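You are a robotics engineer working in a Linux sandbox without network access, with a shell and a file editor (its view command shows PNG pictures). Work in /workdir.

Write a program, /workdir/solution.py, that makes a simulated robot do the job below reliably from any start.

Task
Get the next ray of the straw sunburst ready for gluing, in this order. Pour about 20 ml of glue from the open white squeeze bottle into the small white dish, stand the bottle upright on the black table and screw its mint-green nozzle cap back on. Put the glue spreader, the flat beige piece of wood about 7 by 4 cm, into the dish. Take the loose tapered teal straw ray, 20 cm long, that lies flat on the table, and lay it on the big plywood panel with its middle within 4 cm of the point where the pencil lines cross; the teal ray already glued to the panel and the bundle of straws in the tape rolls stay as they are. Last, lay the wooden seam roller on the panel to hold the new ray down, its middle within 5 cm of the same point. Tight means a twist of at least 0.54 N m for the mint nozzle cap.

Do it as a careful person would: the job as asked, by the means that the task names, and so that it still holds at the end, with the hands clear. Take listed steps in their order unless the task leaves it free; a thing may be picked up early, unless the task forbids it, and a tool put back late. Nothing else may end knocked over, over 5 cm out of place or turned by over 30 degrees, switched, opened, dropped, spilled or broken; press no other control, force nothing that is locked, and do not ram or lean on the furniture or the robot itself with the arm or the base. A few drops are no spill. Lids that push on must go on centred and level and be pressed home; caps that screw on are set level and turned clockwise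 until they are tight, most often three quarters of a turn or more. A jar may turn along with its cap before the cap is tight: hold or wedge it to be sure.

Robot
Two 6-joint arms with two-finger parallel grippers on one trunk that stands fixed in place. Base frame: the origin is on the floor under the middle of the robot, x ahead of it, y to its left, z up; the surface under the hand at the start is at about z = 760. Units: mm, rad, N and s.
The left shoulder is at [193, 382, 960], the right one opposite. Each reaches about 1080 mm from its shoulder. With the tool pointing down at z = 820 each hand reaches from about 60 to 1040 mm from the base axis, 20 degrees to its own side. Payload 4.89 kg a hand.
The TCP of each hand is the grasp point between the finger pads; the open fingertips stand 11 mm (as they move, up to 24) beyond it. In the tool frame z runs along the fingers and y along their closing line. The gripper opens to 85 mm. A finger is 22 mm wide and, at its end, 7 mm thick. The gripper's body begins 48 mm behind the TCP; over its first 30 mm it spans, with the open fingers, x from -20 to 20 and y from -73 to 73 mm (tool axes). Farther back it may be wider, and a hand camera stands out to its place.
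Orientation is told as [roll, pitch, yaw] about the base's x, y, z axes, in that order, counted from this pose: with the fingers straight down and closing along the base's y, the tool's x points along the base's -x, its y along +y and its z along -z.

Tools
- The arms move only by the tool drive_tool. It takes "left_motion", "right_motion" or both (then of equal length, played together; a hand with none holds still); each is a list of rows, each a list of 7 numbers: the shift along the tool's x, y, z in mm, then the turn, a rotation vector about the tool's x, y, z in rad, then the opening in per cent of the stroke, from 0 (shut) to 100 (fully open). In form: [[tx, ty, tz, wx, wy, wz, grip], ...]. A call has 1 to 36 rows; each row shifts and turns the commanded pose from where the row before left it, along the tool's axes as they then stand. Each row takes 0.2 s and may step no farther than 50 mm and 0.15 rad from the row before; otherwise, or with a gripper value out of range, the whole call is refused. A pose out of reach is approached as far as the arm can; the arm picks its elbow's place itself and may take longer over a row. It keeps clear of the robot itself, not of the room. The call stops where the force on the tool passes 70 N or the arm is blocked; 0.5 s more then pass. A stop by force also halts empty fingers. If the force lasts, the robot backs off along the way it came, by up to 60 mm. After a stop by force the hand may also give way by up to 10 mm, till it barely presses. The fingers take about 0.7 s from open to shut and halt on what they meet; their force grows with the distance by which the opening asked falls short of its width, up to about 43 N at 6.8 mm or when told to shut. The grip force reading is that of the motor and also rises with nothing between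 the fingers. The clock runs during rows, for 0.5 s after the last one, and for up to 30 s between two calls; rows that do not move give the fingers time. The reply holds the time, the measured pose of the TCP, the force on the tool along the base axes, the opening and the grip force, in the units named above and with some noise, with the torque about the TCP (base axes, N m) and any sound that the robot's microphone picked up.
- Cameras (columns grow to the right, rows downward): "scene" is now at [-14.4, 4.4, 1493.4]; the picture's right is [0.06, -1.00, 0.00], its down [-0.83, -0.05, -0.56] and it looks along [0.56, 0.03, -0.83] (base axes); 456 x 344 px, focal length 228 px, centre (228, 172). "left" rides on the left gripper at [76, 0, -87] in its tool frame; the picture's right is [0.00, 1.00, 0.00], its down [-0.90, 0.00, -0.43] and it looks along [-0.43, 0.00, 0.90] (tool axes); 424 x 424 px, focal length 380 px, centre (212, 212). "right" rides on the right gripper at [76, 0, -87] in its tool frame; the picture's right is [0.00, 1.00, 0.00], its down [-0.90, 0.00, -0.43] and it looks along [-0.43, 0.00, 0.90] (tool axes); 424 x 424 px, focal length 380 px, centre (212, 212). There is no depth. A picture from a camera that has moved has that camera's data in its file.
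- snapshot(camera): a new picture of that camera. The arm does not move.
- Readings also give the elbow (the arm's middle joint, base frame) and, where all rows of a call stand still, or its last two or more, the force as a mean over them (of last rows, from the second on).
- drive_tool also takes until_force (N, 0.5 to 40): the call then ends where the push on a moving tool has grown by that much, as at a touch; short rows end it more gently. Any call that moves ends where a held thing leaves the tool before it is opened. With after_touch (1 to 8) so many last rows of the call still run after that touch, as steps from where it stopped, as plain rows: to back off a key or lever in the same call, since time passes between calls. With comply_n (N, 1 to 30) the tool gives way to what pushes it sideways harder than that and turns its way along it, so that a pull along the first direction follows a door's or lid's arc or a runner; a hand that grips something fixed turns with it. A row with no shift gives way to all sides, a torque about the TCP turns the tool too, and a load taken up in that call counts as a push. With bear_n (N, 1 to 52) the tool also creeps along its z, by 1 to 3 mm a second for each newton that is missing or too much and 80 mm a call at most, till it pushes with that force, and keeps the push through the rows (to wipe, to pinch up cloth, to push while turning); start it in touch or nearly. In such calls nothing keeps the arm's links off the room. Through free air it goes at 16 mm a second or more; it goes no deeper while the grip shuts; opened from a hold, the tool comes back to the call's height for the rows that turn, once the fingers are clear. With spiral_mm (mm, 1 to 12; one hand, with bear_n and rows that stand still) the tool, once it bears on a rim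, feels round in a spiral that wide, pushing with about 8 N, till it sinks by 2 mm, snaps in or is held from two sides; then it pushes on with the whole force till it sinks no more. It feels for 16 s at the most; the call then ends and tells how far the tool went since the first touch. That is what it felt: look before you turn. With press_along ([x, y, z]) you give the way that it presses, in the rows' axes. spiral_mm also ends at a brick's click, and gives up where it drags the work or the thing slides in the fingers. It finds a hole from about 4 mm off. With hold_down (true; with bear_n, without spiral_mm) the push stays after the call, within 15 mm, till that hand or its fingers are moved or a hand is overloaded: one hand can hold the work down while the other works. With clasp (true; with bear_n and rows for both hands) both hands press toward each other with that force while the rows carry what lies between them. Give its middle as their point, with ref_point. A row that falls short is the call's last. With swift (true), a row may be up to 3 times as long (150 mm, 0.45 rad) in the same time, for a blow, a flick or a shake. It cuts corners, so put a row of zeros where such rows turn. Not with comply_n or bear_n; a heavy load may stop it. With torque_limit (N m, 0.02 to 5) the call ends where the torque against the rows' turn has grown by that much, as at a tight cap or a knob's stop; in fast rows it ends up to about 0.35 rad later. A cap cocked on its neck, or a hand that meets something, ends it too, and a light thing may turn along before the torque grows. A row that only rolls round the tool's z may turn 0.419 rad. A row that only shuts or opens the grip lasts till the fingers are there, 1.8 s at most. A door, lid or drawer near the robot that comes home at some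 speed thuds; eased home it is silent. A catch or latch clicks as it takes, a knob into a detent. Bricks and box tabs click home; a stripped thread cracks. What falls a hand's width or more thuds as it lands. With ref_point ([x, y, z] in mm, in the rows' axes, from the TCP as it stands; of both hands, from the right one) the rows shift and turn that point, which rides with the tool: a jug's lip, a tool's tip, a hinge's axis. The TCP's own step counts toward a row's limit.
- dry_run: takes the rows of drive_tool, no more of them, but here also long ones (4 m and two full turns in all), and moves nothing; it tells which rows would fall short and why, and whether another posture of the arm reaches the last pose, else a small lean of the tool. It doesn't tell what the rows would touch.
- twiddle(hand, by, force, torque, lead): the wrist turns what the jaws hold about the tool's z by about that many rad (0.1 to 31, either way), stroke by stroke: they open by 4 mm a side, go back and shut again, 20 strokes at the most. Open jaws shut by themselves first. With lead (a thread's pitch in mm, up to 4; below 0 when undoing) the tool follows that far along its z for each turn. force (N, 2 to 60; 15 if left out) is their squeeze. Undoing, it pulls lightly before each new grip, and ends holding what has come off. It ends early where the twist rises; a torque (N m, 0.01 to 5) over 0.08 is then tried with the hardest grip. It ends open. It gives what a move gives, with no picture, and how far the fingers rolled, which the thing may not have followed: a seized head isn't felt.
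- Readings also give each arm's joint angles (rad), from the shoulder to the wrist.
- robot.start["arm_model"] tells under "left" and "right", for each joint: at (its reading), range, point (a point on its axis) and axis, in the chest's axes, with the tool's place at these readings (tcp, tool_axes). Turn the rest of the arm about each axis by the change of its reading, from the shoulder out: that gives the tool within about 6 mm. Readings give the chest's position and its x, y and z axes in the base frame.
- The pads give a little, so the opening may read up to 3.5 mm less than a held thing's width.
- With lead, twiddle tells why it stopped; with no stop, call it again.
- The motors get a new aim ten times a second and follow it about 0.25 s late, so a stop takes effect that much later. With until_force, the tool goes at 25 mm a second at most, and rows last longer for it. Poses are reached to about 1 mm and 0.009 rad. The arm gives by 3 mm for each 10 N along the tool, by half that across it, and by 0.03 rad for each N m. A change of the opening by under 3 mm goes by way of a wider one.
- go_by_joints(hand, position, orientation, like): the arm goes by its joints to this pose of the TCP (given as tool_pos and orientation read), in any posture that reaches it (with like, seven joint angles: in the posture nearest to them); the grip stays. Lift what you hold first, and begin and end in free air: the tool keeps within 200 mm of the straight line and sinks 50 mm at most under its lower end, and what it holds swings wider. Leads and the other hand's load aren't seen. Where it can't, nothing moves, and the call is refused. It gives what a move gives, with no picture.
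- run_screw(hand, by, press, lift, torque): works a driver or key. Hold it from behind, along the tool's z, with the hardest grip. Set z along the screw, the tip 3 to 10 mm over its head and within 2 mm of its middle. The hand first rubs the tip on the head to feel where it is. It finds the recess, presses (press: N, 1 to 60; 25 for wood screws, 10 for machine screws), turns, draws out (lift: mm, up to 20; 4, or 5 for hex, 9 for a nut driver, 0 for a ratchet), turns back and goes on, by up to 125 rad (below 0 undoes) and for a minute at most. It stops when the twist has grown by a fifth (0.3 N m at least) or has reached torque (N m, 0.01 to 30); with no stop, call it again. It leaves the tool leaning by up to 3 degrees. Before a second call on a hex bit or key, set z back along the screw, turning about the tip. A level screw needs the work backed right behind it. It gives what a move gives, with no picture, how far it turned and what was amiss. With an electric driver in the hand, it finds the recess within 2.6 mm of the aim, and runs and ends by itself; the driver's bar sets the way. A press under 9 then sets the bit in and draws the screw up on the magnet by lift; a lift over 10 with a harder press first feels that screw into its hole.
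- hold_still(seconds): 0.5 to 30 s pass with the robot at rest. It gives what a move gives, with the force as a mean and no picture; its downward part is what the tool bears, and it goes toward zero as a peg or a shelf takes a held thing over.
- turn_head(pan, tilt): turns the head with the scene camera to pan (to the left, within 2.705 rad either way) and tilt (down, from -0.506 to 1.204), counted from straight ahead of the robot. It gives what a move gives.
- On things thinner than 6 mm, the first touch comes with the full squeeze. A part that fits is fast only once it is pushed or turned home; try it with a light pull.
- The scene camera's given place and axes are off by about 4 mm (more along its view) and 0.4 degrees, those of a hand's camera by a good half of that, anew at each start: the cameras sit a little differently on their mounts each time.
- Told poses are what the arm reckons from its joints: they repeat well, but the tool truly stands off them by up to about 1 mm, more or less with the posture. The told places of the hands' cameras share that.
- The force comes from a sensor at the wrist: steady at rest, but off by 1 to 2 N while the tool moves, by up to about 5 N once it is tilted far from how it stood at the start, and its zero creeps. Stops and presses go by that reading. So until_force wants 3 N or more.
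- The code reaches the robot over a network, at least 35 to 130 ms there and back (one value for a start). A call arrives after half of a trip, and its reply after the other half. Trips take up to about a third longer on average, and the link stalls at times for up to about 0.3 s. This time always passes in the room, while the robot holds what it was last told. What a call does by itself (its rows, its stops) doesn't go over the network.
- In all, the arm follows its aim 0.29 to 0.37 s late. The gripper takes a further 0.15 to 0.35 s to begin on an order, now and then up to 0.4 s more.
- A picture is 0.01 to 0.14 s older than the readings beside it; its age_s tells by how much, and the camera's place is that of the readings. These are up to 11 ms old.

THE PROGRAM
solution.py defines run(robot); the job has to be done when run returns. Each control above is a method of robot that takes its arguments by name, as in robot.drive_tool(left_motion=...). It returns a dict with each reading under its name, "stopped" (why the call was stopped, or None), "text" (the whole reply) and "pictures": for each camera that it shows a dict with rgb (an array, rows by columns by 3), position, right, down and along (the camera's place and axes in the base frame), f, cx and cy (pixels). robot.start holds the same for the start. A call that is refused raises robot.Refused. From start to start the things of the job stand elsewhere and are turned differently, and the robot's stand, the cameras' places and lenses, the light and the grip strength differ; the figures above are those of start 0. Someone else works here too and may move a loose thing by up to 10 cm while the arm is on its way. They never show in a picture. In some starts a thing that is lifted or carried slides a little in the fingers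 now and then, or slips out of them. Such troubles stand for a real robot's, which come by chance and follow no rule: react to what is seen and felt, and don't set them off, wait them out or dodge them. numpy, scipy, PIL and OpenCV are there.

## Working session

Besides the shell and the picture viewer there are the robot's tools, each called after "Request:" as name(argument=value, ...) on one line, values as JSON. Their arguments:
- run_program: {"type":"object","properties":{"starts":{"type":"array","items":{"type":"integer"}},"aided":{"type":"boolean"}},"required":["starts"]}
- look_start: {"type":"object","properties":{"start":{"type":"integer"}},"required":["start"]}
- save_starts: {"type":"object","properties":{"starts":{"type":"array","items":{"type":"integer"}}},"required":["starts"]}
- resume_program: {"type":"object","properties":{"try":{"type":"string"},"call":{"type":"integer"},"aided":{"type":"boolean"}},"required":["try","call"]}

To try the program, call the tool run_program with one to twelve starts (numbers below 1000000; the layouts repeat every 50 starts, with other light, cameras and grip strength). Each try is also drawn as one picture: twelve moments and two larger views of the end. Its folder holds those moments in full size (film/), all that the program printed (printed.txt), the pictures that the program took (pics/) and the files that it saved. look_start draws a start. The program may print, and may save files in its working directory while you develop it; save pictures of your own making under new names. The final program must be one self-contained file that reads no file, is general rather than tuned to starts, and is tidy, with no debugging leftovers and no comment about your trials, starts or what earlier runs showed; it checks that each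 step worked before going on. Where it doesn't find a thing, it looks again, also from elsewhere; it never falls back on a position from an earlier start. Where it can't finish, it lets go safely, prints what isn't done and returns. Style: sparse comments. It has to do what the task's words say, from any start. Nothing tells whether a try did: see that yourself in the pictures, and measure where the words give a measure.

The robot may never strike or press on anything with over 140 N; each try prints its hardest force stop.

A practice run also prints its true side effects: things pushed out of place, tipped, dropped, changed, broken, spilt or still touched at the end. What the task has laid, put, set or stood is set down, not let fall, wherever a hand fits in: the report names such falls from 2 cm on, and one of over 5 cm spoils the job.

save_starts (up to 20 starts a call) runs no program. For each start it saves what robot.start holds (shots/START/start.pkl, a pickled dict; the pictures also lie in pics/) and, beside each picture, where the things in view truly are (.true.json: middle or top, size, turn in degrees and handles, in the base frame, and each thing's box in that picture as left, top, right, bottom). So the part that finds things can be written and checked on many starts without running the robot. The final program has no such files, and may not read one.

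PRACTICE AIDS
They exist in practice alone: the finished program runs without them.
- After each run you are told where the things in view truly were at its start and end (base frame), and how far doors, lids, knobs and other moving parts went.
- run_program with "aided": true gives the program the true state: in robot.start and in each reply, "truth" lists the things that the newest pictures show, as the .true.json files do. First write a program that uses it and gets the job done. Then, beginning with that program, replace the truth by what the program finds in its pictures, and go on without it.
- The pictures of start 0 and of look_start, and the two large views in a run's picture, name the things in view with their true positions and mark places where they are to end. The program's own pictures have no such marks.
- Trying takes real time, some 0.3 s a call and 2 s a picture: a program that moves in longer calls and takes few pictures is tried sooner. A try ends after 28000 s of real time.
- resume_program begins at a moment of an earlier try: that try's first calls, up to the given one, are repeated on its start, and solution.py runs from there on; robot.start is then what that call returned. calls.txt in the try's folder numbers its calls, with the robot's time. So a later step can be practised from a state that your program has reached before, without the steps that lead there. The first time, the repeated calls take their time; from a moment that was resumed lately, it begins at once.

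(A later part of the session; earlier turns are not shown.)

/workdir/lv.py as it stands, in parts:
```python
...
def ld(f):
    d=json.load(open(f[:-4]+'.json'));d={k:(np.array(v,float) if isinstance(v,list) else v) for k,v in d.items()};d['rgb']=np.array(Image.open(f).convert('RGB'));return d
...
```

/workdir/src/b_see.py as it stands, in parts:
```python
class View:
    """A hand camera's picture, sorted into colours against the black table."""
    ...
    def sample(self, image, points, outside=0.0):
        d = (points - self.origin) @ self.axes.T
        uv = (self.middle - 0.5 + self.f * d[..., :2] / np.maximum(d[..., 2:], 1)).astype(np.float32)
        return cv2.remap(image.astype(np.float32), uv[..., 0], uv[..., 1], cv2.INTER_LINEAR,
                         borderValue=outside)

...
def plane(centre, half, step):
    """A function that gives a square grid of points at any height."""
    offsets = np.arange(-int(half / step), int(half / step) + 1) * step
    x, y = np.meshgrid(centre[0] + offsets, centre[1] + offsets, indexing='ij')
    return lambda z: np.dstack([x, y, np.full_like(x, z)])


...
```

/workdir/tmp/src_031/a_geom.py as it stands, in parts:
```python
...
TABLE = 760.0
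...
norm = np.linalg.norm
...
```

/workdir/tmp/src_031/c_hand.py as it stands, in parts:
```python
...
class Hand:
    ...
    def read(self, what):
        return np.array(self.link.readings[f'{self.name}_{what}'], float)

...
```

```bash
cd /workdir && cat src/a_geom.py src/c_hand.py src/d_bench.py src/g_run.py
```

```text
"""Pour glue, cap the bottle, put the spreader in the dish, lay the straw ray and the roller."""
import contextlib
import functools
import itertools

import cv2
import numpy as np
from scipy import ndimage
from scipy.optimize import least_squares
from scipy.spatial.transform import Rotation

# Sizes in mm. Profiles are (height, radius).
TABLE = 760.0
PANEL_TOP = TABLE + 9
BOTTLE = np.array([(0, 28), (10, 31.5), (20, 34), (35, 35.5), (45, 35), (55, 33), (70, 29.5),
                   (90, 25.3), (110, 21.7), (128, 18.5), (132, 17.3), (146, 17.3)])
BOTTLE_HEIGHT, NECK_RADIUS = BOTTLE[-1]
DISH_HEIGHT, DISH_RADIUS, DISH_FOOT, DISH_FLARE = 26.5, 46.1, 30.75, 0.5
CAP_RADIUS = 21.0

UP = np.array([0.0, 0.0, 1.0])
FINGERS_DOWN = np.diag([-1.0, 1.0, -1.0])
CAMERA_AT = np.array([76.0, 0.0, -87.0])
STROKE = 85.0
JOINT_LOW = np.array([-2.967, -1.658, 0.035, -1.152, -2.967, -3.054])
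JOINT_HIGH = np.array([2.967, 1.955, 2.862, 4.765, 2.6, 3.054])  # past 2.6, wide-open fingers meet the wrist
deg = np.radians
norm = np.linalg.norm


class Trouble(Exception):
    """A step did not work."""


def at(xy, z):
    return np.array([xy[0], xy[1], z], float)


def heading(angle):
    return np.array([np.cos(angle), np.sin(angle), 0.0])


def bearing(v):
    return np.arctan2(v[1], v[0])


def wrap(angle):
    return (angle + np.pi) % (2 * np.pi) - np.pi


def turn(axis, angle):
    c, s = np.cos(angle), np.sin(angle)
    return np.array({'x': [[1, 0, 0], [0, c, -s], [0, s, c]],
                     'y': [[c, 0, s], [0, 1, 0], [-s, 0, c]],
                     'z': [[c, -s, 0], [s, c, 0], [0, 0, 1]]}[axis])


def tool(yaw, lean=0.0, roll=0.0):
    """Fingers down, then leaning toward the heading yaw; the camera is on the rear side."""
    return turn('z', yaw) @ turn('x', roll) @ turn('y', -lean) @ FINGERS_DOWN


def fingertip(opening):
    """How far the fingertips stand beyond the TCP."""
    return 57.15 * np.sqrt(1 - (opening / 114.3 - 0.103) ** 2) - 32.85


def tip_depth(R, opening):
    """How far the lowest corner of the fingers lies under the TCP."""
    return 11 * abs(R[2, 0]) + (opening / 2 + 7) * abs(R[2, 1]) - fingertip(opening) * R[2, 2]


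def shoulder(hand):
    return np.array([60.0, 420.0 if hand == 'left' else -420.0, 960.0])


def posture(hand, p, R):
    """Joint angles and the wrist's and elbow's places for a tool pose, or None."""
    s = -1 if hand == 'left' else 1
    base, z = shoulder(hand), R[:, 2]
    wrist = p - 242 * z
    reach = norm((wrist - base)[:2])
    if reach < 140:
        return None
    pan = bearing(wrist - base) - np.arcsin(s * 134 / reach)
    ahead, across = heading(pan), heading(pan + np.pi / 2)
    link = np.cross(z, across)
    sine = norm(link)
    link /= sine
    knuckle = wrist - 100 * link - s * 134 * across
    u, v = (knuckle - base) @ ahead, (knuckle - base)[2]
    cosine = (u * u + v * v - 425 ** 2 - 392 ** 2) / (2 * 425 * 392)
    if abs(cosine) > 1:
        return None
    bend = np.arccos(cosine)
    lift = np.arctan2(u, v) - np.arctan2(392 * np.sin(bend), 425 + 392 * cosine)
    pitch = (lift + bend - np.arctan2(-link[2], link @ ahead) + 1.335) % (2 * np.pi) - 1.335
    q = np.array([s * pan, lift, bend, pitch, np.arctan2(sine, s * z @ across),
                  np.arctan2(s * np.cross(-link, R[:, 0]) @ z, -link @ R[:, 0])])
    elbow = base + 425 * (np.sin(lift) * ahead + np.cos(lift) * UP)
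    return q, [wrist - 100 * link, knuckle, (2 * knuckle + elbow) / 3]


def pose_at(hand, q):
    s = -1 if hand == 'left' else 1
    ahead, across = heading(s * q[0]), heading(s * q[0] + np.pi / 2)
    pitch = q[1] + q[2] - q[3]
    link = np.cos(pitch) * ahead - np.sin(pitch) * UP
    z = np.cos(q[4]) * s * across + np.sin(q[4]) * np.cross(across, link)
    x = -link * np.cos(q[5]) + s * np.sin(q[5]) * np.cross(z, -link)
    arm = sum(length * (np.sin(a) * ahead + np.cos(a) * UP) for length, a in ((425, q[1]), (392, q[1] + q[2])))
    return shoulder(hand) + arm + s * 134 * across + 100 * link + 242 * z, np.c_[x, np.cross(z, x), z]


def margin(hand, *poses):
    """Least room to a joint limit or a straight wrist over the poses; below 0 is out of reach."""
    room = np.inf
    for p, R in poses:
        found = posture(hand, p, R)
        if found is None:
            return -1.0
        q = found[0]
        room = min(room, (q - JOINT_LOW).min(), (JOINT_HIGH - q).min(), q[4] - 0.1)
    return room


class Link:
    """The robot and its newest readings."""

    def __init__(self, robot):
        self.robot, self.readings = robot, robot.start

    def call(self, control, **arguments):
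        try:
            reply = getattr(self.robot, control)(**arguments)
        except self.robot.Refused as refusal:
            raise Trouble(f'{control} was refused: {refusal}')
        if 'left_tool_pos' in reply:
            self.readings = reply
        return reply

    def wait(self, seconds):
        return self.call('hold_still', seconds=seconds)


class Hand:
    def __init__(self, link, name):
        self.link, self.name = link, name
        self.asked = STROKE
        self.taken_at = self.width = None

    def read(self, what):
        return np.array(self.link.readings[f'{self.name}_{what}'], float)

    def pose(self):
        return self.read('tool_pos'), Rotation.from_euler('xyz', self.read('orientation')).as_matrix() @ FINGERS_DOWN

    def opening(self):
        return float(self.read('opening'))

    def motion(self, steps, opening):
        return {f'{self.name}_motion': [[*map(float, step), 100 * opening / STROKE] for step in steps]}

    def drive(self, steps, **options):
        """Plays rows of six numbers; returns why the call was stopped, or None."""
        for first in range(0, len(steps), 36):
            reply = self.link.call('drive_tool', **self.motion(steps[first:first + 36], self.asked), **options)
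            if reply['stopped']:
                if 'left the tool' in reply['stopped']:
                    self.taken_at = None
                return reply['stopped']
        if self.holds() and abs(self.opening() - self.width) > 3.5:
            self.width = self.opening()
            return 'the held thing slid in the fingers'
        return None

    def steps(self, way, step, angle):
        p, R = self.pose()
        steps = []
        for goal, facing in way:
            spin = Rotation.from_matrix(R.T @ facing).as_rotvec()
            count = max(1, int(np.ceil(max(norm(goal - p) / step, norm(spin) / angle))))
            for _ in range(count):
                steps.append([*R.T @ (goal - p) / count, *spin / count])
                R = R @ Rotation.from_rotvec(spin / count).as_matrix()
            p = goal
        return steps

    def go(self, *way, step=40.0, angle=0.12):
        """Straight moves through the poses."""
        stopped = self.drive(self.steps(way, step, angle))
        if stopped or norm(self.pose()[0] - way[-1][0]) > 12:
            raise Trouble(f'the {self.name} hand did not get through: {stopped or "out of reach"}')

    def shift(self, by, step=30.0):
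        p, R = self.pose()
        self.go((p + by, R), step=step)

    def feel(self, by, force=4.0, step=4.0):
        """Moves on until a touch; tells whether there was one."""
        p, R = self.pose()
        return bool(self.drive(self.steps([(p + by, R)], step, 0.1), until_force=force))

    def by_joints(self, p, R, count=None):
        """Poses on the way to p, R with all joints turning evenly."""
        if posture(self.name, p, R) is None:
            raise Trouble(f'the {self.name} hand cannot reach {p.round()}')
        start, end = np.delete(self.read('joint angles'), 2), posture(self.name, p, R)[0]
        count = count or int(max(np.max(abs(end - start) * [18, 18, 14, 9, 9, 8]), 1))
        return [pose_at(self.name, start + (end - start) * k / count) for k in range(1, count)]

    def travel(self, *way):
        """A move by the joints through free air, then straight on through further poses."""
        self.go(*self.by_joints(*way[0]), *way, step=48, angle=0.145)

    def reaches(self, way):
        """Whether the open hand could go through the poses without meeting the robot itself."""
        steps = self.steps(self.by_joints(*way[0], 14) + way, 1000, np.pi)
        return f'{self.name} hand would fall short' not in self.link.call('dry_run', **self.motion(steps, STROKE))

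    def rise(self, z):
        """Goes up to the height z, drawing in toward the shoulder where the reach runs out."""
        p, R = self.pose()
        if p[2] < z - 5:
            inward = heading(bearing(shoulder(self.name) - p))
            self.go((next((goal for goal in (at(p, z) + d * inward for d in range(0, 300, 15))
                           if margin(self.name, (goal, R)) > 0.1), at(p, z)), R))

    def grip(self, width):
        self.asked = width
        self.drive([np.zeros(6)])
        return self.opening()

    def take(self, least, most):
        """Shuts the fingers; tells whether they hold a thing of such a width."""
        self.width = self.grip(0)
        self.taken_at = self.pose() if least < self.width < most else None
        return self.holds()

    def holds(self):
        return self.taken_at is not None and self.opening() > 0.3

    def release(self, width):
        self.taken_at = None
        self.grip(width)

    def twist(self, by, step, **options):
        count = max(1, int(np.ceil(abs(by) / step)))
        return self.drive([(0, 0, 0, 0, 0, by / count)] * count, **options)

    def look(self):
        return View(self.link.call('snapshot', camera=self.name)['pictures'][self.name], self.opening())


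CRUISE = TABLE + 330
REST = {'left': np.array([380.0, 600.0, TABLE + 380]), 'right': np.array([350.0, -480.0, TABLE + 380])}
SURVEY = {'right': [(480, 30), (480, -260)], 'left': [(480, 230), (480, 900), (480, 620)]}
LOW_VIEW = np.array([420.0, 440.0, TABLE + 230]), tool(0, deg(25))
SEARCH = [np.array([x, y], float) for x in (560, 880) for y in (-300, -50, 200, 450, 700, 900)]
POSTS = {'bottle': (35, 185), 'dish': (47, 27), 'cap': (21, 52)}


def cheapest(options, cost, what, fits=lambda option: True):
    costs = [cost(option) for option in options]
    for index in np.argsort(costs, kind='stable')[:40]:
        if np.isfinite(costs[index]) and fits(options[index]):
            return options[index]
    raise Trouble(f'there is no way to {what}')


class Bench:
    """The two hands and what is known of the table."""

    def __init__(self, robot):
        self.link = Link(robot)
        self.hands = {name: Hand(self.link, name) for name in ('left', 'right')}
        self.left, self.right = self.hands.values()
        self.space = Space()
        self.places = {}
        self.panel = self.edge = None

    def rest(self, hand):
        if norm(hand.pose()[0] - REST[hand.name]) > 20:
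            hand.rise(CRUISE)
            hand.travel((REST[hand.name], tool(0)))

    def take_turn(self, name):
        """The named hand, with the other one out of its way."""
        self.rest(self.right if name == 'left' else self.left)
        return self.hands[name]

    def nearer_hand(self, xy):
        return self.take_turn('left' if xy[1] > 50 else 'right')

    def approach(self, hand, p, R):
        """Comes down from above to a pose in free air."""
        here, facing = hand.pose()
        if norm(here - p) > 160 or np.trace(facing.T @ R) < 2.9:
            hand.rise(CRUISE - 50)
            inward = heading(bearing(shoulder(hand.name) - p))
            ups = [at(p, max(p[2], CRUISE - 50)) + d * inward for d in range(0, 300, 15)]
            hand.travel((next((up for up in ups if margin(hand.name, (up, R)) > 0.08), p), R), (p, R))
        else:
            hand.go((p, R))

    def look_at(self, hand, xy, height=CRUISE - TABLE, swing=0.0):
        """A view from above, leaning outward where the place is far."""
        out = bearing(xy - shoulder(hand.name)[:2])
        for lean in deg([0, 10, 20, 30, 40, 50]):
            R = tool(out, lean) @ turn('z', swing)
            p = at(xy, TABLE) - height / np.cos(lean) * R[:, 2] + 0.15 * height * R[:, 0]
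            if margin(hand.name, (p, R)) > 0.2:
                break
        if not hand.holds():
            hand.asked = STROKE
        self.approach(hand, p, R)
        view = hand.look()
        self.space.carve(view)
        return view

    def match(self, name, view, near, within, facing=None):
        """A thing's best match on the table or, close to its last place only, on the panel."""
        found = [SHAPES[name].match(view, near, within, facing)]
        if found[0][0] < SHAPES[name].enough and name in ON_PANEL and name in self.places:
            found.append(ON_PANEL[name].match(view, self.places[name][0], min(within, 50), facing))
        return max(found, key=lambda match: match[0])

    def spot(self, name, view, near, within):
        score, xy, angle = self.match(name, view, near, within)
        if score >= SHAPES[name].enough:
            self.places[name] = xy, angle
        return score >= SHAPES[name].enough

    def survey(self):
        views = []
        for name, stops in SURVEY.items():
            for xy in stops:
                self.hands[name].travel((at(xy, TABLE + 410), tool(0)))
                views.append(self.hands[name].look())
                self.space.carve(views[-1])
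        self.left.travel(LOW_VIEW)
        self.space.carve(self.left.look())
        for name, shape in SHAPES.items():
            score, xy, angle = max((shape.match(view) for view in views), key=lambda found: found[0])
            if score >= shape.enough:
                self.places[name] = xy, angle
        for xy in [None] + SEARCH:
            if xy is not None:
                views.append(self.look_at(self.nearer_hand(xy), xy, 380))
            score, middle, angle = PANEL.match(Mosaic(views), (750, 250), 400)
            if score >= PANEL.enough:
                self.panel = middle, angle
                return
        raise Trouble('the panel was not found')

    def find(self, name, hand=None):
        """Looks for a thing where it was last seen, then round that place, then all over the table."""
        last = self.places[name][0] if name in self.places else self.panel[0] + (400, 0)
        spots = [(last, swing) for swing in (0.0, 1.2, -1.2) if name in self.places]
        spots += [(xy, 0.0) for xy in sorted(SEARCH, key=lambda xy: norm(xy - last))]
        for xy, swing in spots:
            if self.spot(name, self.look_at(hand or self.nearer_hand(xy), xy, swing=swing), xy, 220):
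                return self.places[name]
        raise Trouble(f'the {name} was not found')

    def feel_edge(self):
        """Touches the table's front edge with the shut fingers."""
        hand, (middle, angle) = self.take_turn('right'), self.panel
        front = middle[0] - 201 * abs(np.cos(angle)) - 125 * abs(np.sin(angle))
        hand.asked = 0
        for x in front - np.arange(45, 250, 60):
            self.approach(hand, np.array([x, middle[1] - 270, TABLE + 60]), tool(0))
            if not hand.feel(-48 * UP) and hand.feel(np.array([100.0, 0, 0])):
                self.edge = hand.pose()[0][0] + 11
                hand.shift(np.array([-20.0, 0, 0]))
                return hand.shift(80 * UP)
            hand.shift(60 * UP)
        raise Trouble("the table's edge was not found")

    def bare_room(self, views, grid):
        """For each point of a grid on the table, how far the nearest thing or the front edge is."""
        taken = ndimage.binary_opening(Mosaic(views).maybe('thing', grid) > 0.5, np.ones((2, 2)))
        taken |= grid[..., 0] < self.edge
        return ndimage.distance_transform_edt(np.pad(~taken, 1))[1:-1, 1:-1] * norm(grid[1, 0] - grid[0, 0])

    def map_tall_things(self):
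        self.space.update(self.panel, [self.places[name][0] for name in POSTS if name in self.places])

    def crowding(self, hand, poses, load=(), but=()):
        posts = [(self.places[name][0], *size) for name, size in POSTS.items()
                 if name in self.places and name not in but]
        return sum(self.space.crowding(hand.name, p, R, load, posts) for p, R in poses)

    def strain(self, hand, poses, load=(), but=()):
        """The cost of poses: nearness to the arm's limits and to things."""
        room = margin(hand.name, *poses)
        return np.inf if room < 0.1 else 100 * max(0.4 - room, 0) + self.crowding(hand, poses, load, but)

    def carry(self, hand, p1, R1, load, but=()):
        """Takes the held thing to a pose, low and level, by the way with most room."""
        p0, R0 = hand.pose()
        swing = bearing((R1 @ R0.T)[:, 0])
        across = heading(bearing(p1 - p0) + np.pi / 2)

        def way(spin, aside, lift):
            return [(p0 + t * (p1 - p0) + aside * np.sin(np.pi * t) * across + lift * min(1, 6 * t, 6 - 6 * t) * UP,
                     turn('z', (t - 1) * spin) @ R1) for t in np.linspace(0, 1, 13)[1:]]

        def cost(option):
            poses = way(*option)
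            if margin(hand.name, *poses) < 0.05:
                return np.inf
            if np.abs(np.diff([posture(hand.name, *pose)[0] for pose in [(p0, R0)] + poses], axis=0)).max() > 2:
                return np.inf
            return 0.2 * abs(option[1]) + 0.6 * option[2] + self.crowding(hand, poses, load, but)

        options = list(itertools.product((swing, swing - np.copysign(2 * np.pi, swing)),
                                         (0, 60, -60, 120, -120, 180, -180), (0, 35, 70, 150, 260)))
        hand.go(*way(*cheapest(options, cost, 'carry it')), step=28, angle=0.13)

    def put_back(self, hand):
        p, R = hand.taken_at
        if norm((hand.pose()[0] - p)[:2]) > 10:
            itself = [name for name, (xy, _) in self.places.items() if norm(xy - p[:2]) < 50]
            with contextlib.suppress(Trouble):
                self.carry(hand, p + 40 * UP, R, [((0, 0, 20), 35)], itself)
        hand.feel(min(p[2] - hand.pose()[0][2] - 5, -5) * UP)

    def let_go(self):
        """Sets held things back down where they were taken, opens the hands and draws them clear."""
        for hand in sorted(self.hands.values(), key=Hand.holds):
            with contextlib.suppress(Trouble):
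                if hand.holds() and norm(hand.pose()[0] - hand.taken_at[0]) > 5:
                    self.put_back(hand)
                hand.release(min(hand.opening() + 16, STROKE))
                p, R = hand.pose()
                if p[2] < TABLE + 220:
                    hand.shift(-50 * R[:, 2], step=15)
            with contextlib.suppress(Trouble):
                self.rest(hand)


def attempt(bench, step, times=4):
    """Tries a step anew after trouble; tells whether it got done."""
    for _ in range(times):
        try:
            step()
            return True
        except Trouble as trouble:
            print(f'Trouble: {trouble}.')
            bench.let_go()
    return False


def run(robot):
    bench = Bench(robot)
    glue, layout = Glue(bench), Layout(bench)
    steps = [('look over the table', bench.survey),
             ("find the table's edge", bench.feel_edge),
             ('pour the glue and stand the bottle', glue.pour),
             ('screw the cap on', glue.cap_bottle),
             ('put the spreader in the dish', layout.place_spreader),
             ('lay the ray', layout.lay_ray),
             ('lay the roller on the ray', layout.lay_roller)]
    for index, (_, step) in enumerate(steps):
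        if not attempt(bench, step):
            print('Not done: ' + '; '.join(name for name, _ in steps[index:]) + '.')
            return
    print('All done.')
```

```bash
cd /workdir && cat src/e_glue.py; cat tn4.py; cat t9.py; cat which.py; cat dev.py; cat mk.sh; ls runs
```

```text
WANTED_ML = 20.0
GAUGE_BIAS_ML = 1.5  # the wall's shadow hides the edge of a low pool
TIGHT, TIGHT_ENOUGH = 0.78, 0.6
BELLY = 42.0
BOTTLE_GRIP = tool(0, deg(62)) @ turn('z', np.pi)
BOTTLE_LOAD = [(BOTTLE_GRIP.T @ (2, 0, z - BELLY), r) for z, r in ((20, 30), (70, 30), (130, 18))]
STEADYING_WAYS = deg(np.arange(-60, 120, 5))
CAP_GRIP = 26.0
CAP_SEATED, CAP_HOME = 138.0, 131.5  # its lower rim over the table: on the thread's start, and screwed down


def bottle_pose(foot, axes):
    """The left hand's pose for a bottle with that foot and those axes."""
    return foot + axes @ (-2, 0, BELLY), axes @ BOTTLE_GRIP


def side_ways(xy, side):
    """Headings for the left hand's side grip; its last joint cannot pass from one side to the other."""
    return list(bearing(xy - shoulder('left')[:2]) - side * deg(np.arange(30, 110 if side > 0 else 70, 5)))


def side_way(xy, way):
    """The left hand's poses from above the bottle's mouth down to its belly."""
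    p, R = bottle_pose(at(xy, TABLE), turn('z', way))
    back = p - 40 * heading(way)
    return [(back + 135 * UP, R), (back + 22 * UP, R), (p, R)]


def pour_pose(dish, way, tilt):
    """The bottle tilted toward the heading way, with its lip over the dish."""
    axes = turn('z', way) @ turn('y', tilt)
    height, radius = BOTTLE.T
    sag = np.max((BOTTLE_HEIGHT - height) * np.cos(tilt) + (radius - NECK_RADIUS) * np.sin(tilt))
    lip = at(dish, TABLE + DISH_HEIGHT + 15 + sag) - 8 * heading(way)
    return bottle_pose(lip - axes @ (NECK_RADIUS, 0, BOTTLE_HEIGHT), axes)


def watch_pose(xy, way, distance, roll):
    """A hand's pose whose camera looks at the far wall of a dish."""
    R = tool(way, deg(25))
    along = R @ (-0.43, 0, 0.903)
    R = Rotation.from_rotvec(roll * along).as_matrix() @ R
    return at(xy, TABLE + 30) - distance * along - R @ CAMERA_AT, R


def steadying_way(xy, way):
    """The right hand's poses from above and behind the bottle to its belly."""
    R = tool(way, deg(55))
    p = at(xy, TABLE + 40) - 6 * R[:, 2]
    return [(p - 110 * heading(way) + 120 * UP, R), (p - 70 * heading(way) + 15 * UP, R), (p, R)]


class Glue:
    """Pouring from the bottle, standing it and capping it."""

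    def __init__(self, bench):
        self.bench, self.link, self.left, self.right = bench, bench.link, bench.left, bench.right
        self.ml_goal = None

    def side_cost(self, xy, way):
        return self.bench.strain(self.left, side_way(xy, way), but=['bottle'])

    def take_bottle(self):
        """Takes it in the pouring grip; where there is no room for that, moves it to a free place first."""
        bench, hand, blocked = self.bench, self.left, []
        for _ in range(6):
            xy = bench.find('bottle')[0]
            bench.take_turn('left')
            bench.map_tall_things()
            pouring = side_ways(xy, 1)
            way = cheapest(pouring + side_ways(xy, -1), lambda way: 30 * (way not in pouring) + self.side_cost(xy, way)
                           + 200 * any(abs(way - other) < 0.3 for other in blocked),
                           'reach the bottle', lambda way: hand.reaches(side_way(xy, way)))
            spots = None if way in pouring else self.roomier_spots(xy)
            bench.approach(hand, *side_way(xy, way)[0])
            if not bench.spot('bottle', hand.look(), xy, 40) or norm(bench.places['bottle'][0] - xy) > 14:
                continue
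            poses = side_way((bench.places['bottle'][0] + xy) / 2, way)
            if hand.drive(hand.steps(poses, 6, 0.1), until_force=8):
                blocked.append(way)
            elif hand.take(64, 75):
                hand.shift(30 * UP, step=10)
                if spots is None:
                    return
                if not any(self.set_bottle(spot, -1) for spot in spots):
                    break
                continue
            hand.release(STROKE)
            hand.go(poses[0], step=18)
        raise Trouble('the bottle could not be gripped for pouring')

    def watch(self):
        """Sets the right camera on the dish; returns the dish's middle and content."""
        bench = self.bench
        options = list(itertools.product(deg([75, 60, 90]), (320, 370, 430, 500), deg(np.arange(-180, 180, 30))))
        for _ in range(5):
            xy = bench.places['dish'][0]
            option = cheapest(options, lambda option: 0.15 * option[1] + 30 * abs(option[0] - deg(75))
                              + bench.strain(self.right, [watch_pose(xy, *option)]), 'see the dish')
            self.right.asked = STROKE
            bench.approach(self.right, *watch_pose(xy, *option))
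            view = self.right.look()
            middle, ml = glue_in_dish(view, xy)
            if ml is not None:
                bench.places['dish'] = middle, 0.0
                return middle, ml
            if not bench.spot('dish', view, xy, 150) or norm(bench.places['dish'][0] - xy) < 10:
                options = [other for other in options if other[0] != option[0]] or options
        raise Trouble('the level in the dish could not be seen')

    def pour(self):
        bench, hand = self.bench, self.left
        if self.ml_goal is None:
            bench.find('dish')
        self.take_bottle()
        for _ in range(6):
            dish, ml = self.watch()
            self.ml_goal = self.ml_goal or ml + WANTED_ML + GAUGE_BIAS_ML
            if ml > self.ml_goal - 2:
                return self.stand_bottle()
            way = cheapest(deg(np.arange(-70, 30, 5)), lambda way: 20 * abs(way + deg(25)) + bench.strain(
                hand, [pour_pose(dish, way, tilt) for tilt in deg(np.arange(0, 101, 10))],
                BOTTLE_LOAD, ['bottle', 'dish']), 'pour')
            bench.carry(hand, *pour_pose(dish, way, 0), BOTTLE_LOAD, ['bottle', 'dish'])
            tilting = [pour_pose(dish, way, tilt) for tilt in deg(np.arange(0, 71, 10))]
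            hand.go(*tilting, step=25, angle=0.09)
            try:
                enough = self.dose(dish, way)
            finally:
                hand.go(*tilting[::-1], step=25, angle=0.09)
            if enough:
                return self.stand_bottle()
        raise Trouble('the dish did not stay in its place')

    def dose(self, dish, way):
        """Tilts on in small steps till enough has run out; False if the dish is gone from its place."""
        hand, tilt = self.left, deg(80)

        def missing():
            for _ in range(2):
                middle, ml = glue_in_dish(self.right.look(), dish)
                if ml is not None and norm(middle - dish) < 6:
                    return self.ml_goal - ml
            return None

        for _ in range(6):
            lack = [missing()]
            if lack[0] is None or lack[0] < 2:
                return lack[0] is not None
            while lack[-1] is not None and lack[-1] > 1 and tilt < deg(120):
                if len(lack) < 4 or lack[-4] - lack[-1] < (2.5 if lack[-1] > 7 else 1.2):
                    tilt += deg(0.4)
                hand.go(pour_pose(dish, way, tilt), step=15, angle=0.06)
                lack.append(missing())
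            hand.go(pour_pose(dish, way, tilt - deg(14)), step=25, angle=0.13)
            self.link.wait(7)
            tilt -= deg(0.8)
        raise Trouble('too little glue came out')

    def free_spots(self, hand, middle, depth):
        """The roomiest places for the bottle in a strip along the table's edge."""
        grid = plane(middle, 200, 4.0)(TABLE)
        room = self.bench.bare_room([self.bench.look_at(hand, middle)], grid)
        room *= (room > 40) & (abs(grid[..., 0] - middle[0]) < depth)
        return grid[(room > 0) & (room == ndimage.maximum_filter(room, 11))][:, :2]

    def roomier_spots(self, start):
        """Places with room for the grips from both sides, the best first."""
        def cost(xy):
            return sum(min(self.side_cost(xy, way) for way in side_ways(xy, side)) for side in (1, -1))

        spots = [xy for y in start[1] - np.array([230, 500])
                 for xy in self.free_spots(self.left, np.array([self.bench.edge + 130, y]), 35)]
        return sorted(spots, key=cost)

    def stand_bottle(self):
        """Stands it near the front edge, where the other hand can hold it."""
        for y in self.bench.panel[0][1] - np.array([0, 200, 400]):
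            spots = self.free_spots(self.right, np.array([self.bench.edge + 48, y]), 6)
            for xy in sorted(spots, key=lambda xy: -xy[1]):
                if min(self.steadying_cost(xy, way) for way in STEADYING_WAYS) < 60 and self.set_bottle(xy, 1):
                    return
        raise Trouble('there is no room to stand the bottle')

    def set_bottle(self, xy, side):
        """Sets it down at xy; False if the hand has no room there."""
        hand = self.bench.take_turn('left')
        cost, way = min((self.side_cost(xy, way), way) for way in side_ways(xy, side))
        poses = side_way(xy, way)
        p, R = poses[-1]
        if cost > 60 or not hand.reaches([(p + 35 * UP, R), (p - 8 * UP, R), *poses[-2::-1]]):
            return False
        self.bench.carry(hand, p + 35 * UP, R, BOTTLE_LOAD, ['bottle'])
        if not hand.feel(-50 * UP, step=3) or hand.pose()[0][2] > p[2] + 6.5:
            raise Trouble('the bottle did not come down on the bare table')
        self.bench.places['bottle'] = xy, 0.0
        hand.release(STROKE)
        hand.go(*poses[-2::-1], step=18)
        return True

    def steadying_cost(self, xy, way):
        poses = steadying_way(xy, way)
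        camera = poses[-1][0] + poses[-1][1] @ CAMERA_AT
        return self.bench.strain(self.right, poses, but=['bottle']) + max(camera[0] + 25 - self.bench.edge, 0) \
            + 20 * abs(way - bearing(xy - shoulder('right')[:2]))

    def cap_yaw(self, xy, roll):
        """The yaw at which the left hand, pointing down over xy, has its last joint at roll."""
        return roll - posture('left', at(xy, TABLE + 160), tool(0))[0][5]

    def see_neck(self, xy):
        return self.bench.places['bottle'][0] if self.bench.spot('bottle', self.left.look(), xy, 40) else None

    def steady_bottle(self):
        """The right hand holds the standing bottle; returns its way there."""
        bench = self.bench
        for attempt in range(5):
            xy = (bench.find('bottle') if attempt else bench.places['bottle'])[0]
            bench.map_tall_things()
            way = cheapest(STEADYING_WAYS, lambda way: self.steadying_cost(xy, way), 'hold the bottle')
            poses = steadying_way(xy, way)
            bench.take_turn('right').asked = STROKE
            bench.approach(self.right, *poses[0])
            self.right.go(poses[1], step=25)
            bench.approach(self.left, at(xy, TABLE + BOTTLE_HEIGHT + 45), tool(self.cap_yaw(xy, np.pi / 2)))
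            now = self.see_neck(xy)
            if now is not None and norm(now - xy) < 12:
                self.right.go(*steadying_way(now, way)[1:], step=15)
                if self.right.take(64, 75):
                    # Views from opposite sides cancel the camera's own error.
                    first = self.see_neck(now)
                    self.left.twist(np.pi, 0.3)
                    second = self.see_neck(now)
                    if first is not None and second is not None:
                        bench.places['bottle'] = (first + second) / 2, 0.0
                        return poses
                self.right.release(STROKE)
            self.right.go(*poses[1::-1], step=25)
        raise Trouble('the bottle could not be held')

    def take_cap(self):
        bench, hand = self.bench, self.left
        for attempt in range(5):
            xy = (bench.find('cap', hand) if attempt or 'cap' not in bench.places else bench.places['cap'])[0]
            yaw = cheapest(self.cap_yaw(xy, deg(np.arange(150, -60, -15))), lambda yaw: bench.strain(
                hand, [(at(xy, TABLE + CAP_GRIP), tool(yaw - back)) for back in (0, np.pi / 4, np.pi / 2)],
                but=['cap']), 'reach the cap')
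            R = tool(yaw - np.pi / 2)
            bench.approach(hand, at(xy, TABLE + 95), R)
            if bench.spot('cap', hand.look(), xy, 40) and norm(bench.places['cap'][0] - xy) < 12:
                p = at((bench.places['cap'][0] + xy) / 2, TABLE + CAP_GRIP)
                hand.asked = 66
                hand.go((p + 20 * UP, R))
                if not hand.feel(-20 * UP):
                    # A first pinch at right angles centres the cap both ways.
                    hand.grip(39)
                    hand.grip(62)
                    hand.go((p, tool(yaw)))
                    if hand.take(38, 46):
                        return
                hand.release(66)
                hand.shift(70 * UP)
        raise Trouble('the cap could not be gripped')

    def screw_on(self):
        bench, hand = self.bench, self.left
        neck, taken_at = bench.places['bottle'][0], hand.taken_at
        grip = taken_at[0][2] - TABLE
        above = TABLE + BOTTLE_HEIGHT + grip + 15
        hand.go((at(taken_at[0], above), taken_at[1]), step=25)
        bench.carry(hand, at(neck, above), tool(self.cap_yaw(neck, 2.7)), (), ['bottle', 'cap'])
        slack = self.link.wait(0.5)['left_torque'][2]

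        def rim():
            return hand.pose()[0][2] - grip - TABLE

        hand.feel(-40 * UP, step=2)
        if rim() > CAP_SEATED + 3:
            hand.drive(np.zeros((3, 6)), bear_n=6, spiral_mm=5)
        if not hand.holds() or rim() > CAP_SEATED + 3:
            hand.shift(25 * UP)
            raise Trouble('the cap did not go over the neck')
        hand.taken_at = None
        for _ in range(5):
            if hand.twist(hand.read('joint angles')[6] + 2.7, 0.12, bear_n=5, torque_limit=0.3):
                break
            hand.grip(52)
            hand.twist(-5.4, 0.4)
            hand.grip(0)
        if rim() > CAP_HOME + 2:
            self.link.call('twiddle', hand='left', by=-4 * np.pi, force=40, lead=-3)
            if hand.take(38, 46) and not hand.feel(30 * UP, force=12):
                hand.taken_at = taken_at
            raise Trouble('the cap did not go down its thread')
        torques = []
        while len(torques) < 15:
            torques.append(self.link.wait(0.5)['left_torque'][2] - slack)
            if torques[-1] >= TIGHT:
                break
            hand.twist(0.04, 0.02)
        if max(torques) < TIGHT_ENOUGH:
            raise Trouble('the cap did not get tight')

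    def cap_bottle(self):
        poses = self.steady_bottle()
        self.take_cap()
        self.screw_on()
        self.left.release(60)
        self.left.shift(80 * UP)
        del self.bench.places['cap']
        self.right.release(STROKE)
        self.right.go(*poses[1::-1], step=20)
from lv import *
import glob,json,re
for run in sorted(glob.glob('runs/027*')+glob.glob('runs/029*')+glob.glob('runs/030*')+glob.glob('runs/031*')+glob.glob('runs/032*')):
    log=open(run+'/log.txt').read();ms=re.findall(r'match dish (\d\.\d+) \[\s*([\d.]+)\s+([\d.]+)\s*\]',log)
    if not ms: continue
    dish=np.array([float(ms[-1][1]),float(ms[-1][2])]);out=[]
    for f in sorted(glob.glob(run+'/pics/*_left.png'))[5:]:
        d=ld(f)
        if not 1030<d['position'][2]<1135: continue
        p=d['position']+d['along']*(760-d['position'][2])/d['along'][2]
        if norm(p[:2]-dish)>110: continue
        r=spreader_by_dish(View(d,85),dish,dish)
        out+=[f[-12:-9]+(':-' if r is None else ':%.0f/%.0f'%(norm(r[0]-dish),np.degrees(wrap(2*(r[1]-bearing(r[0]-dish)))/2)))]
    print(run[5:],*out[:14],flush=True)


_PLANS={0:dict(spreader=[(62,0),(66,90),(38,0)],ray=[.3],roller=[.35,.95]),
        1:dict(spreader=[(55,45),(52,90),(40,90)],ray=[.45],roller=[.5,.75]),
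        2:dict(spreader=[(75,45),(52,0),(20,0)],ray=[.65],roller=[.25,.6]),
        3:dict(spreader=[(46,20),(0,0)],ray=[.2,.55],roller=[.42])}
_fol=Layout.following
def _f2(self,hand,name):
    self.bench.now=name;return _fol(self,hand,name)
Layout.following=_f2
_carry=Bench.carry
def _c2(self,hand,p1,R1,load,but=()):
    name=getattr(self,'now',None);todo=self.plan.get(name)
    if not todo: return _carry(self,hand,p1,R1,load,but)
    k=todo.pop(0);p0,R0=hand.pose()
    if name=='spreader':
        out=bearing(p0-p1);yaw=bearing(-R0[:,0]);spin=wrap(2*(out+deg(k[1])-yaw))/2
        _carry(self,hand,p1+k[0]*heading(out),turn('z',spin)@R0,load,but)
    else:
        spin=bearing((R1@R0.T)[:,0]);hand.go((p0+k*(p1-p0),turn('z',(k-1)*spin)@R1))
    hand.release(hand.opening()+7);hand.link.wait(1)
    raise Trouble('TEST %s let fall at %s'%(name,k))
Bench.carry=_c2
_sbd=spreader_by_dish
def spreader_by_dish(v,d):
    r=_sbd(v,d);print('   by dish',r and (r[0],norm(r[0]-d).round(),np.degrees(r[1]-bearing(r[0]-d)).round()));return r
def _run(robot):
    b=Bench(robot);l=Layout(b);b.plan=_PLANS[which(robot)%4]
    for s in (b.survey,b.feel_edge,l.place_spreader,l.lay_ray,l.lay_roller):
        print('done' if attempt(b,s,5) else 'NOT done',s.__name__)
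        for n in('spreader','dish','ray','roller'):
            t=b.link.T.get(n)
            if t and n in s.__name__+'dish'*('spr' in s.__name__): print('  done truth',n,t['centre'],t.get('tilt'))

_W={'(301, 775, 1123)': 0, '(362, 536, 1117)': 1, '(422, 588, 1040)': 2, '(474, 497, 1059)': 3, '(554, 526, 1069)': 4, '(376, 527, 1136)': 5, '(458, 484, 1061)': 6, '(410, 558, 1058)': 7, '(332, 511, 1095)': 8, '(517, 558, 1091)': 9, '(446, 476, 1145)': 10, '(374, 484, 1051)': 11, '(426, 487, 1060)': 12, '(150, 782, 1093)': 13, '(533, 571, 1081)': 14, '(416, 494, 1047)': 15, '(477, 419, 1076)': 16, '(348, 499, 1044)': 17, '(380, 578, 1075)': 18, '(470, 532, 1108)': 19, '(292, 766, 1045)': 20, '(541, 506, 1117)': 21, '(450, 386, 1039)': 22, '(416, 495, 1068)': 23, '(593, 508, 1132)': 24, '(504, 438, 1146)': 25, '(586, 507, 1066)': 26, '(148, 792, 1116)': 27, '(357, 542, 1145)': 28, '(422, 490, 1060)': 29, '(400, 446, 1107)': 30, '(542, 573, 1079)': 31, '(454, 454, 1122)': 32, '(477, 528, 1046)': 33, '(492, 530, 1088)': 34, '(450, 544, 1081)': 35, '(485, 535, 1050)': 36, '(460, 500, 1146)': 37, '(534, 567, 1102)': 38, '(539, 463, 1041)': 39, '(522, 510, 1055)': 40, '(451, 473, 1146)': 41, '(459, 502, 1129)': 42, '(460, 513, 1147)': 43, '(410, 500, 1065)': 44, '(484, 641, 1053)': 45, '(443, 498, 1039)': 46, '(455, 474, 1104)': 47, '(434, 494, 1130)': 48, '(516, 589, 1102)': 49}
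def which(robot):
    p=np.array(robot.start["left_tool_pos"]);return min(_W.items(),key=lambda kv:norm(np.array(eval(kv[0]))-p))[1]


_NAMES={'bottle':'white glue bottle','dish':'white glue dish','cap':'mint nozzle cap','spreader':'veneer glue spreader','roller':'wooden seam roller','ray':'cut teal ray'}
np.set_printoptions(suppress=True,precision=2,linewidth=200)
_call=Link.call
def _logged(self,control,**a):
    r=_call(self,control,**a);self.n=getattr(self,'n',0)+1
    if r.get('stopped') and 'as much as was asked' not in r['stopped']: print('   [%d] STOP %s'%(self.n,r['stopped'][:150]))
    if 'short' in r.get('text','') or 'blocked' in r.get('text',''): print('   [%d] SHORT %s'%(self.n,r['text'][max(r['text'].find('short')-60,0):][:220].replace('\n',' ')))
    for k in r:
        if ('sound' in k or 'heard' in k) and r[k]: print('   [%d] %s %s'%(self.n,k,r[k]))
    if 'truth' in r:
        seen=self.__dict__.setdefault('T',{})
        for t in r['truth']:
            for k,n in _NAMES.items():
                if t['name']==n:
                    c=np.array(t['centre'])
                    if k in seen and norm(c-seen[k]['centre'])>2.5: print('   [%d] truth %s'%(self.n,k),c,t.get('yaw'),t.get('tilt'),'off',*[(self.readings[h+'_tool_pos']-c).round() for h in('left','right') if norm(self.readings[h+'_tool_pos']-c)<450])
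                    seen[k]=t
    return r
Link.call=_logged
_match=Shape.match
def _m(self,view,*a):
    r=_match(self,view,*a)
    if a: print('   match',*[k for k,s in SHAPES.items() if s is self],'%.2f'%r[0],r[1],'%.0f'%np.degrees(r[2]))
    return r
Shape.match=_m
def _trace(cls,name):
    f=getattr(cls,name)
    def g(self,*a,**k):
        r=f(self,*a,**k);l=self.link
        print('  [%d t%.0f] %s.%s'%(l.n,l.readings['time'],getattr(self,'name',''),name),[x for x in a if isinstance(x,(str,int,float))],'->',r,*((self.pose()[0],self.opening()) if cls is Hand else ()))
        return r
    setattr(cls,name,g)
for _n in('grip','feel'):_trace(Hand,_n)
def _f(o): return '('+' '.join(map(_f,o))+')' if isinstance(o,tuple) else getattr(o,'name',None) or '%.3g'%o
_cheap=cheapest
def cheapest(options,cost,what,*a):
    o=_cheap(options,cost,what,*a);print('   plan',what,_f(o),'cost %.0f'%cost(o));return o


_upd=Space.update
def _u(self,*a):
    _upd(self,*a);solid=self.clearance==0;h=(solid*np.arange(1,17)).max(2)[::-1,::-1]
    im=cv2.applyColorMap((h*14).astype(np.uint8),cv2.COLORMAP_TURBO);im[h==0]=0
    self.k=getattr(self,'k',0)+1;cv2.imwrite('map%d.png'%self.k,im.repeat(5,0).repeat(5,1))
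Space.update=_u

_gd=glue_in_dish
def glue_in_dish(v,n):
    r=_gd(v,n);print(r[1] and round(float(r[1]),1),end=' ');return r
_fr=fit_rim
def fit_rim(v,n,a,pl):
    r=_fr(v,n,a,pl)
    if pl>1 or r[1]<.5: print('   rim',r[0],'%.2f'%r[1])
    return r
_hs=held_spreader
def held_spreader(*a):
    r=_hs(*a);print('   held',r,a[1]);return r
_trace(Hand,'twist');_trace(Hand,'reaches')
_w=Link.wait
def _wait(self,s):
    r=_w(self,s);print('   wait',s,'tq',r['left_torque'][2],'t %.0f'%r['time']);return r
Link.wait=_wait
_run=run
def run(robot):
    import io,sys
    out=io.StringIO()
    try:
        with contextlib.redirect_stdout(out): _run(robot)
    finally:
        open('log.txt','w').write(out.getvalue())
        print('\n'.join(l[:170] for l in out.getvalue().splitlines() if any(k in l for k in ('Trouble','done','left the','force on'))))
#!/bin/bash
cd /workdir; cat src/*.py "$@" > solution.py; python -m py_compile solution.py
004_start0
005_start0
006_start0
007_start0
008_start0
009_start0
010_start0
011_start0
012_start0
012_start1
012_start3
012_start4
012_start6
012_start7
013_start0
014_start0
015_start0
016_start0
017_start0
018_start0
019_start0
020_start0
021_start1
021_start13
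021_start21
021_start5
022_start62
022_start69
022_start71
022_start75
023_start112
023_start119
023_start55
023_start63
024_start112
025_start0
026_start0
027_start105
027_start162
027_start72
027_start81
028_start0
029_start212
029_start52
029_start60
029_start74
029_start84
029_start88
029_start91
029_start96
030_start108
030_start110
030_start114
030_start127
030_start133
030_start140
030_start147
030_start262
031_start103
031_start116
031_start129
031_start142
032_start109
032_start120
032_start126
032_start135
```

```bash
cd /workdir && ./mk.sh && cat > tn5.py <<'EOF'
from lv import *
import glob,json,re
for run in sorted(glob.glob('runs/027*')+glob.glob('runs/029*')+glob.glob('runs/030*')+glob.glob('runs/031*')+glob.glob('runs/032*')):
    log=open(run+'/log.txt').read();ms=re.findall(r'match dish (\d\.\d+) \[\s*([\d.]+)\s+([\d.]+)\s*\]',log)
    if not ms: continue
    dish=np.array([float(ms[-1][1]),float(ms[-1][2])]);out=[]
    for f in sorted(glob.glob(run+'/pics/*_left.png'))[5:]:
        d=ld(f)
        if not 1030<d['position'][2]<1135: continue
        p=d['position']+d['along']*(760-d['position'][2])/d['along'][2]
        if norm(p[:2]-dish)>110: continue
        view=View(d,85)
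        white = np.percentile(view.sample(view.tint, plane(dish, 25, 2.0)(TABLE + 20)), 75)
        grid = plane(dish, 170, 2.0)(TABLE + 8)
        tan = view.sample(view.masks['beige'] & view.seen & (view.tint < 0.91 * white), grid) > 0.5
        labels, count = ndimage.label(ndimage.binary_opening(tan, np.ones((3, 3))))
        s=f[-12:-9]+':'
        for l in range(count):
            pts=grid[labels==l+1][:,:2]
            if 40<len(pts)<1200 and norm(pts.mean(0)-dish)<100:
                ev=np.sqrt(12*np.linalg.eigh(np.cov(pts.T))[0])
                s+='[d%.0f n%d %.0fx%.0f t%.2f]'%(norm(pts.mean(0)-dish),len(pts),ev[1],ev[0],np.median(view.sample(view.tint,grid)[labels==l+1])/white)
        out.append(s)
    print(run[5:],*out[:9],flush=True)
EOF
python3 tn5.py
```

```text
027_start105 228:[d1 n576 69x33 t0.81]
027_start162
027_start72 237:[d2 n555 70x31 t0.83]
027_start81 230:[d2 n568 69x33 t0.80]
029_start212
029_start52 037:[d54 n70 33x11 t0.89] 232:[d1 n567 70x32 t0.83]
029_start60 233:[d1 n541 68x32 t0.82]
029_start74 242:[d1 n564 69x32 t0.86]
029_start84 264:[d43 n90 40x9 t0.88][d49 n45 25x7 t0.90]
029_start88 226:[d2 n542 69x31 t0.87]
029_start91 236:[d4 n564 71x32 t0.84]
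029_start96 225:
030_start108 037:[d45 n57 21x11 t0.89] 229:[d98 n81 21x17 t0.70][d2 n560 70x32 t0.82]
030_start110 221:
030_start114 221:[d3 n525 68x30 t0.84]
030_start127 239:[d1 n539 67x32 t0.85][d42 n89 39x9 t0.88]
030_start133 234:[d3 n568 69x33 t0.84]
030_start140 243:[d3 n534 68x31 t0.86]
030_start147 234:[d20 n207 34x26 t0.87][d22 n207 32x27 t0.88]
030_start262 059:[d49 n123 48x16 t0.89] 243:[d2 n555 69x32 t0.81]
031_start103
031_start116 288:
031_start129 361:
031_start142 265:[d3 n550 69x32 t0.80]
032_start109 032:[d38 n139 65x15 t0.89][d49 n51 19x11 t0.89] 059:[d37 n203 61x16 t0.87][d65 n375 61x24 t0.75][d47 n85 30x12 t0.89] 071:[d65 n363 61x23 t0.78] 082:[d39 n140 64x16 t0.89][d66 n371 63x23 t0.75] 093:[d64 n371 69x25 t0.82] 103:[d37 n168 66x16 t0.88][d47 n68 23x11 t0.89][d79 n541 67x32 t0.80] 121:[d37 n157 68x17 t0.88][d47 n71 24x12 t0.89] 145:[d37 n164 70x18 t0.87][d48 n77 25x12 t0.89][d72 n546 67x32 t0.80] 155:[d38 n137 66x16 t0.89][d47 n45 17x11 t0.90][d91 n544 66x32 t0.81]
032_start120 032: 059:[d65 n367 43x33 t0.78] 070:[d65 n371 43x34 t0.78] 081:[d64 n353 42x34 t0.78] 092:[d64 n350 42x33 t0.78] 103:[d64 n351 42x33 t0.79] 120:[d63 n365 43x33 t0.78] 130:[d63 n363 43x34 t0.78] 141:[d63 n359 42x34 t0.78]
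032_start126 032: 044: 070:[d62 n373 47x32 t0.77] 081:[d63 n372 47x31 t0.77] 092:[d62 n392 47x33 t0.74][d47 n55 22x10 t0.89] 103:[d63 n383 46x33 t0.75] 113:[d63 n384 46x33 t0.77] 131:[d62 n385 46x33 t0.77] 141:[d62 n382 45x33 t0.76]
032_start135 031:[d90 n63 18x13 t0.87][d43 n68 42x8 t0.86][d46 n106 37x12 t0.88] 061:[d61 n364 45x33 t0.75] 072:[d90 n75 22x13 t0.86][d42 n46 27x7 t0.84][d61 n358 45x32 t0.72][d45 n97 29x13 t0.88] 119:[d91 n56 18x13 t0.87][d61 n357 45x32 t0.73][d45 n74 24x12 t0.89] 130:[d90 n87 23x15 t0.81][d36 n162 66x17 t0.81][d51 n496 91x31 t0.72] 173:[d91 n70 20x14 t0.86][d60 n360 44x32 t0.71][d45 n101 31x13 t0.87] 215:[d61 n349 43x32 t0.74][d45 n48 18x11 t0.90] 224:[d90 n65 18x14 t0.88][d60 n359 44x33 t0.72][d45 n98 31x13 t0.89]
```

```bash
cd /workdir && python3 -c "
from PIL import Image
fs=['runs/029_start96/pics/225_left.png','runs/030_start110/pics/221_left.png','runs/030_start147/pics/234_left.png','runs/032_start109/pics/059_left.png','runs/032_start120/pics/059_left.png','runs/032_start135/pics/130_left.png']
im=Image.new('RGB',(424*3,424*2))
for i,f in enumerate(fs): im.paste(Image.open(f),(424*(i%3),424*(i//3)))
im.save('tmp.png')"
```

```text
(no output)
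```

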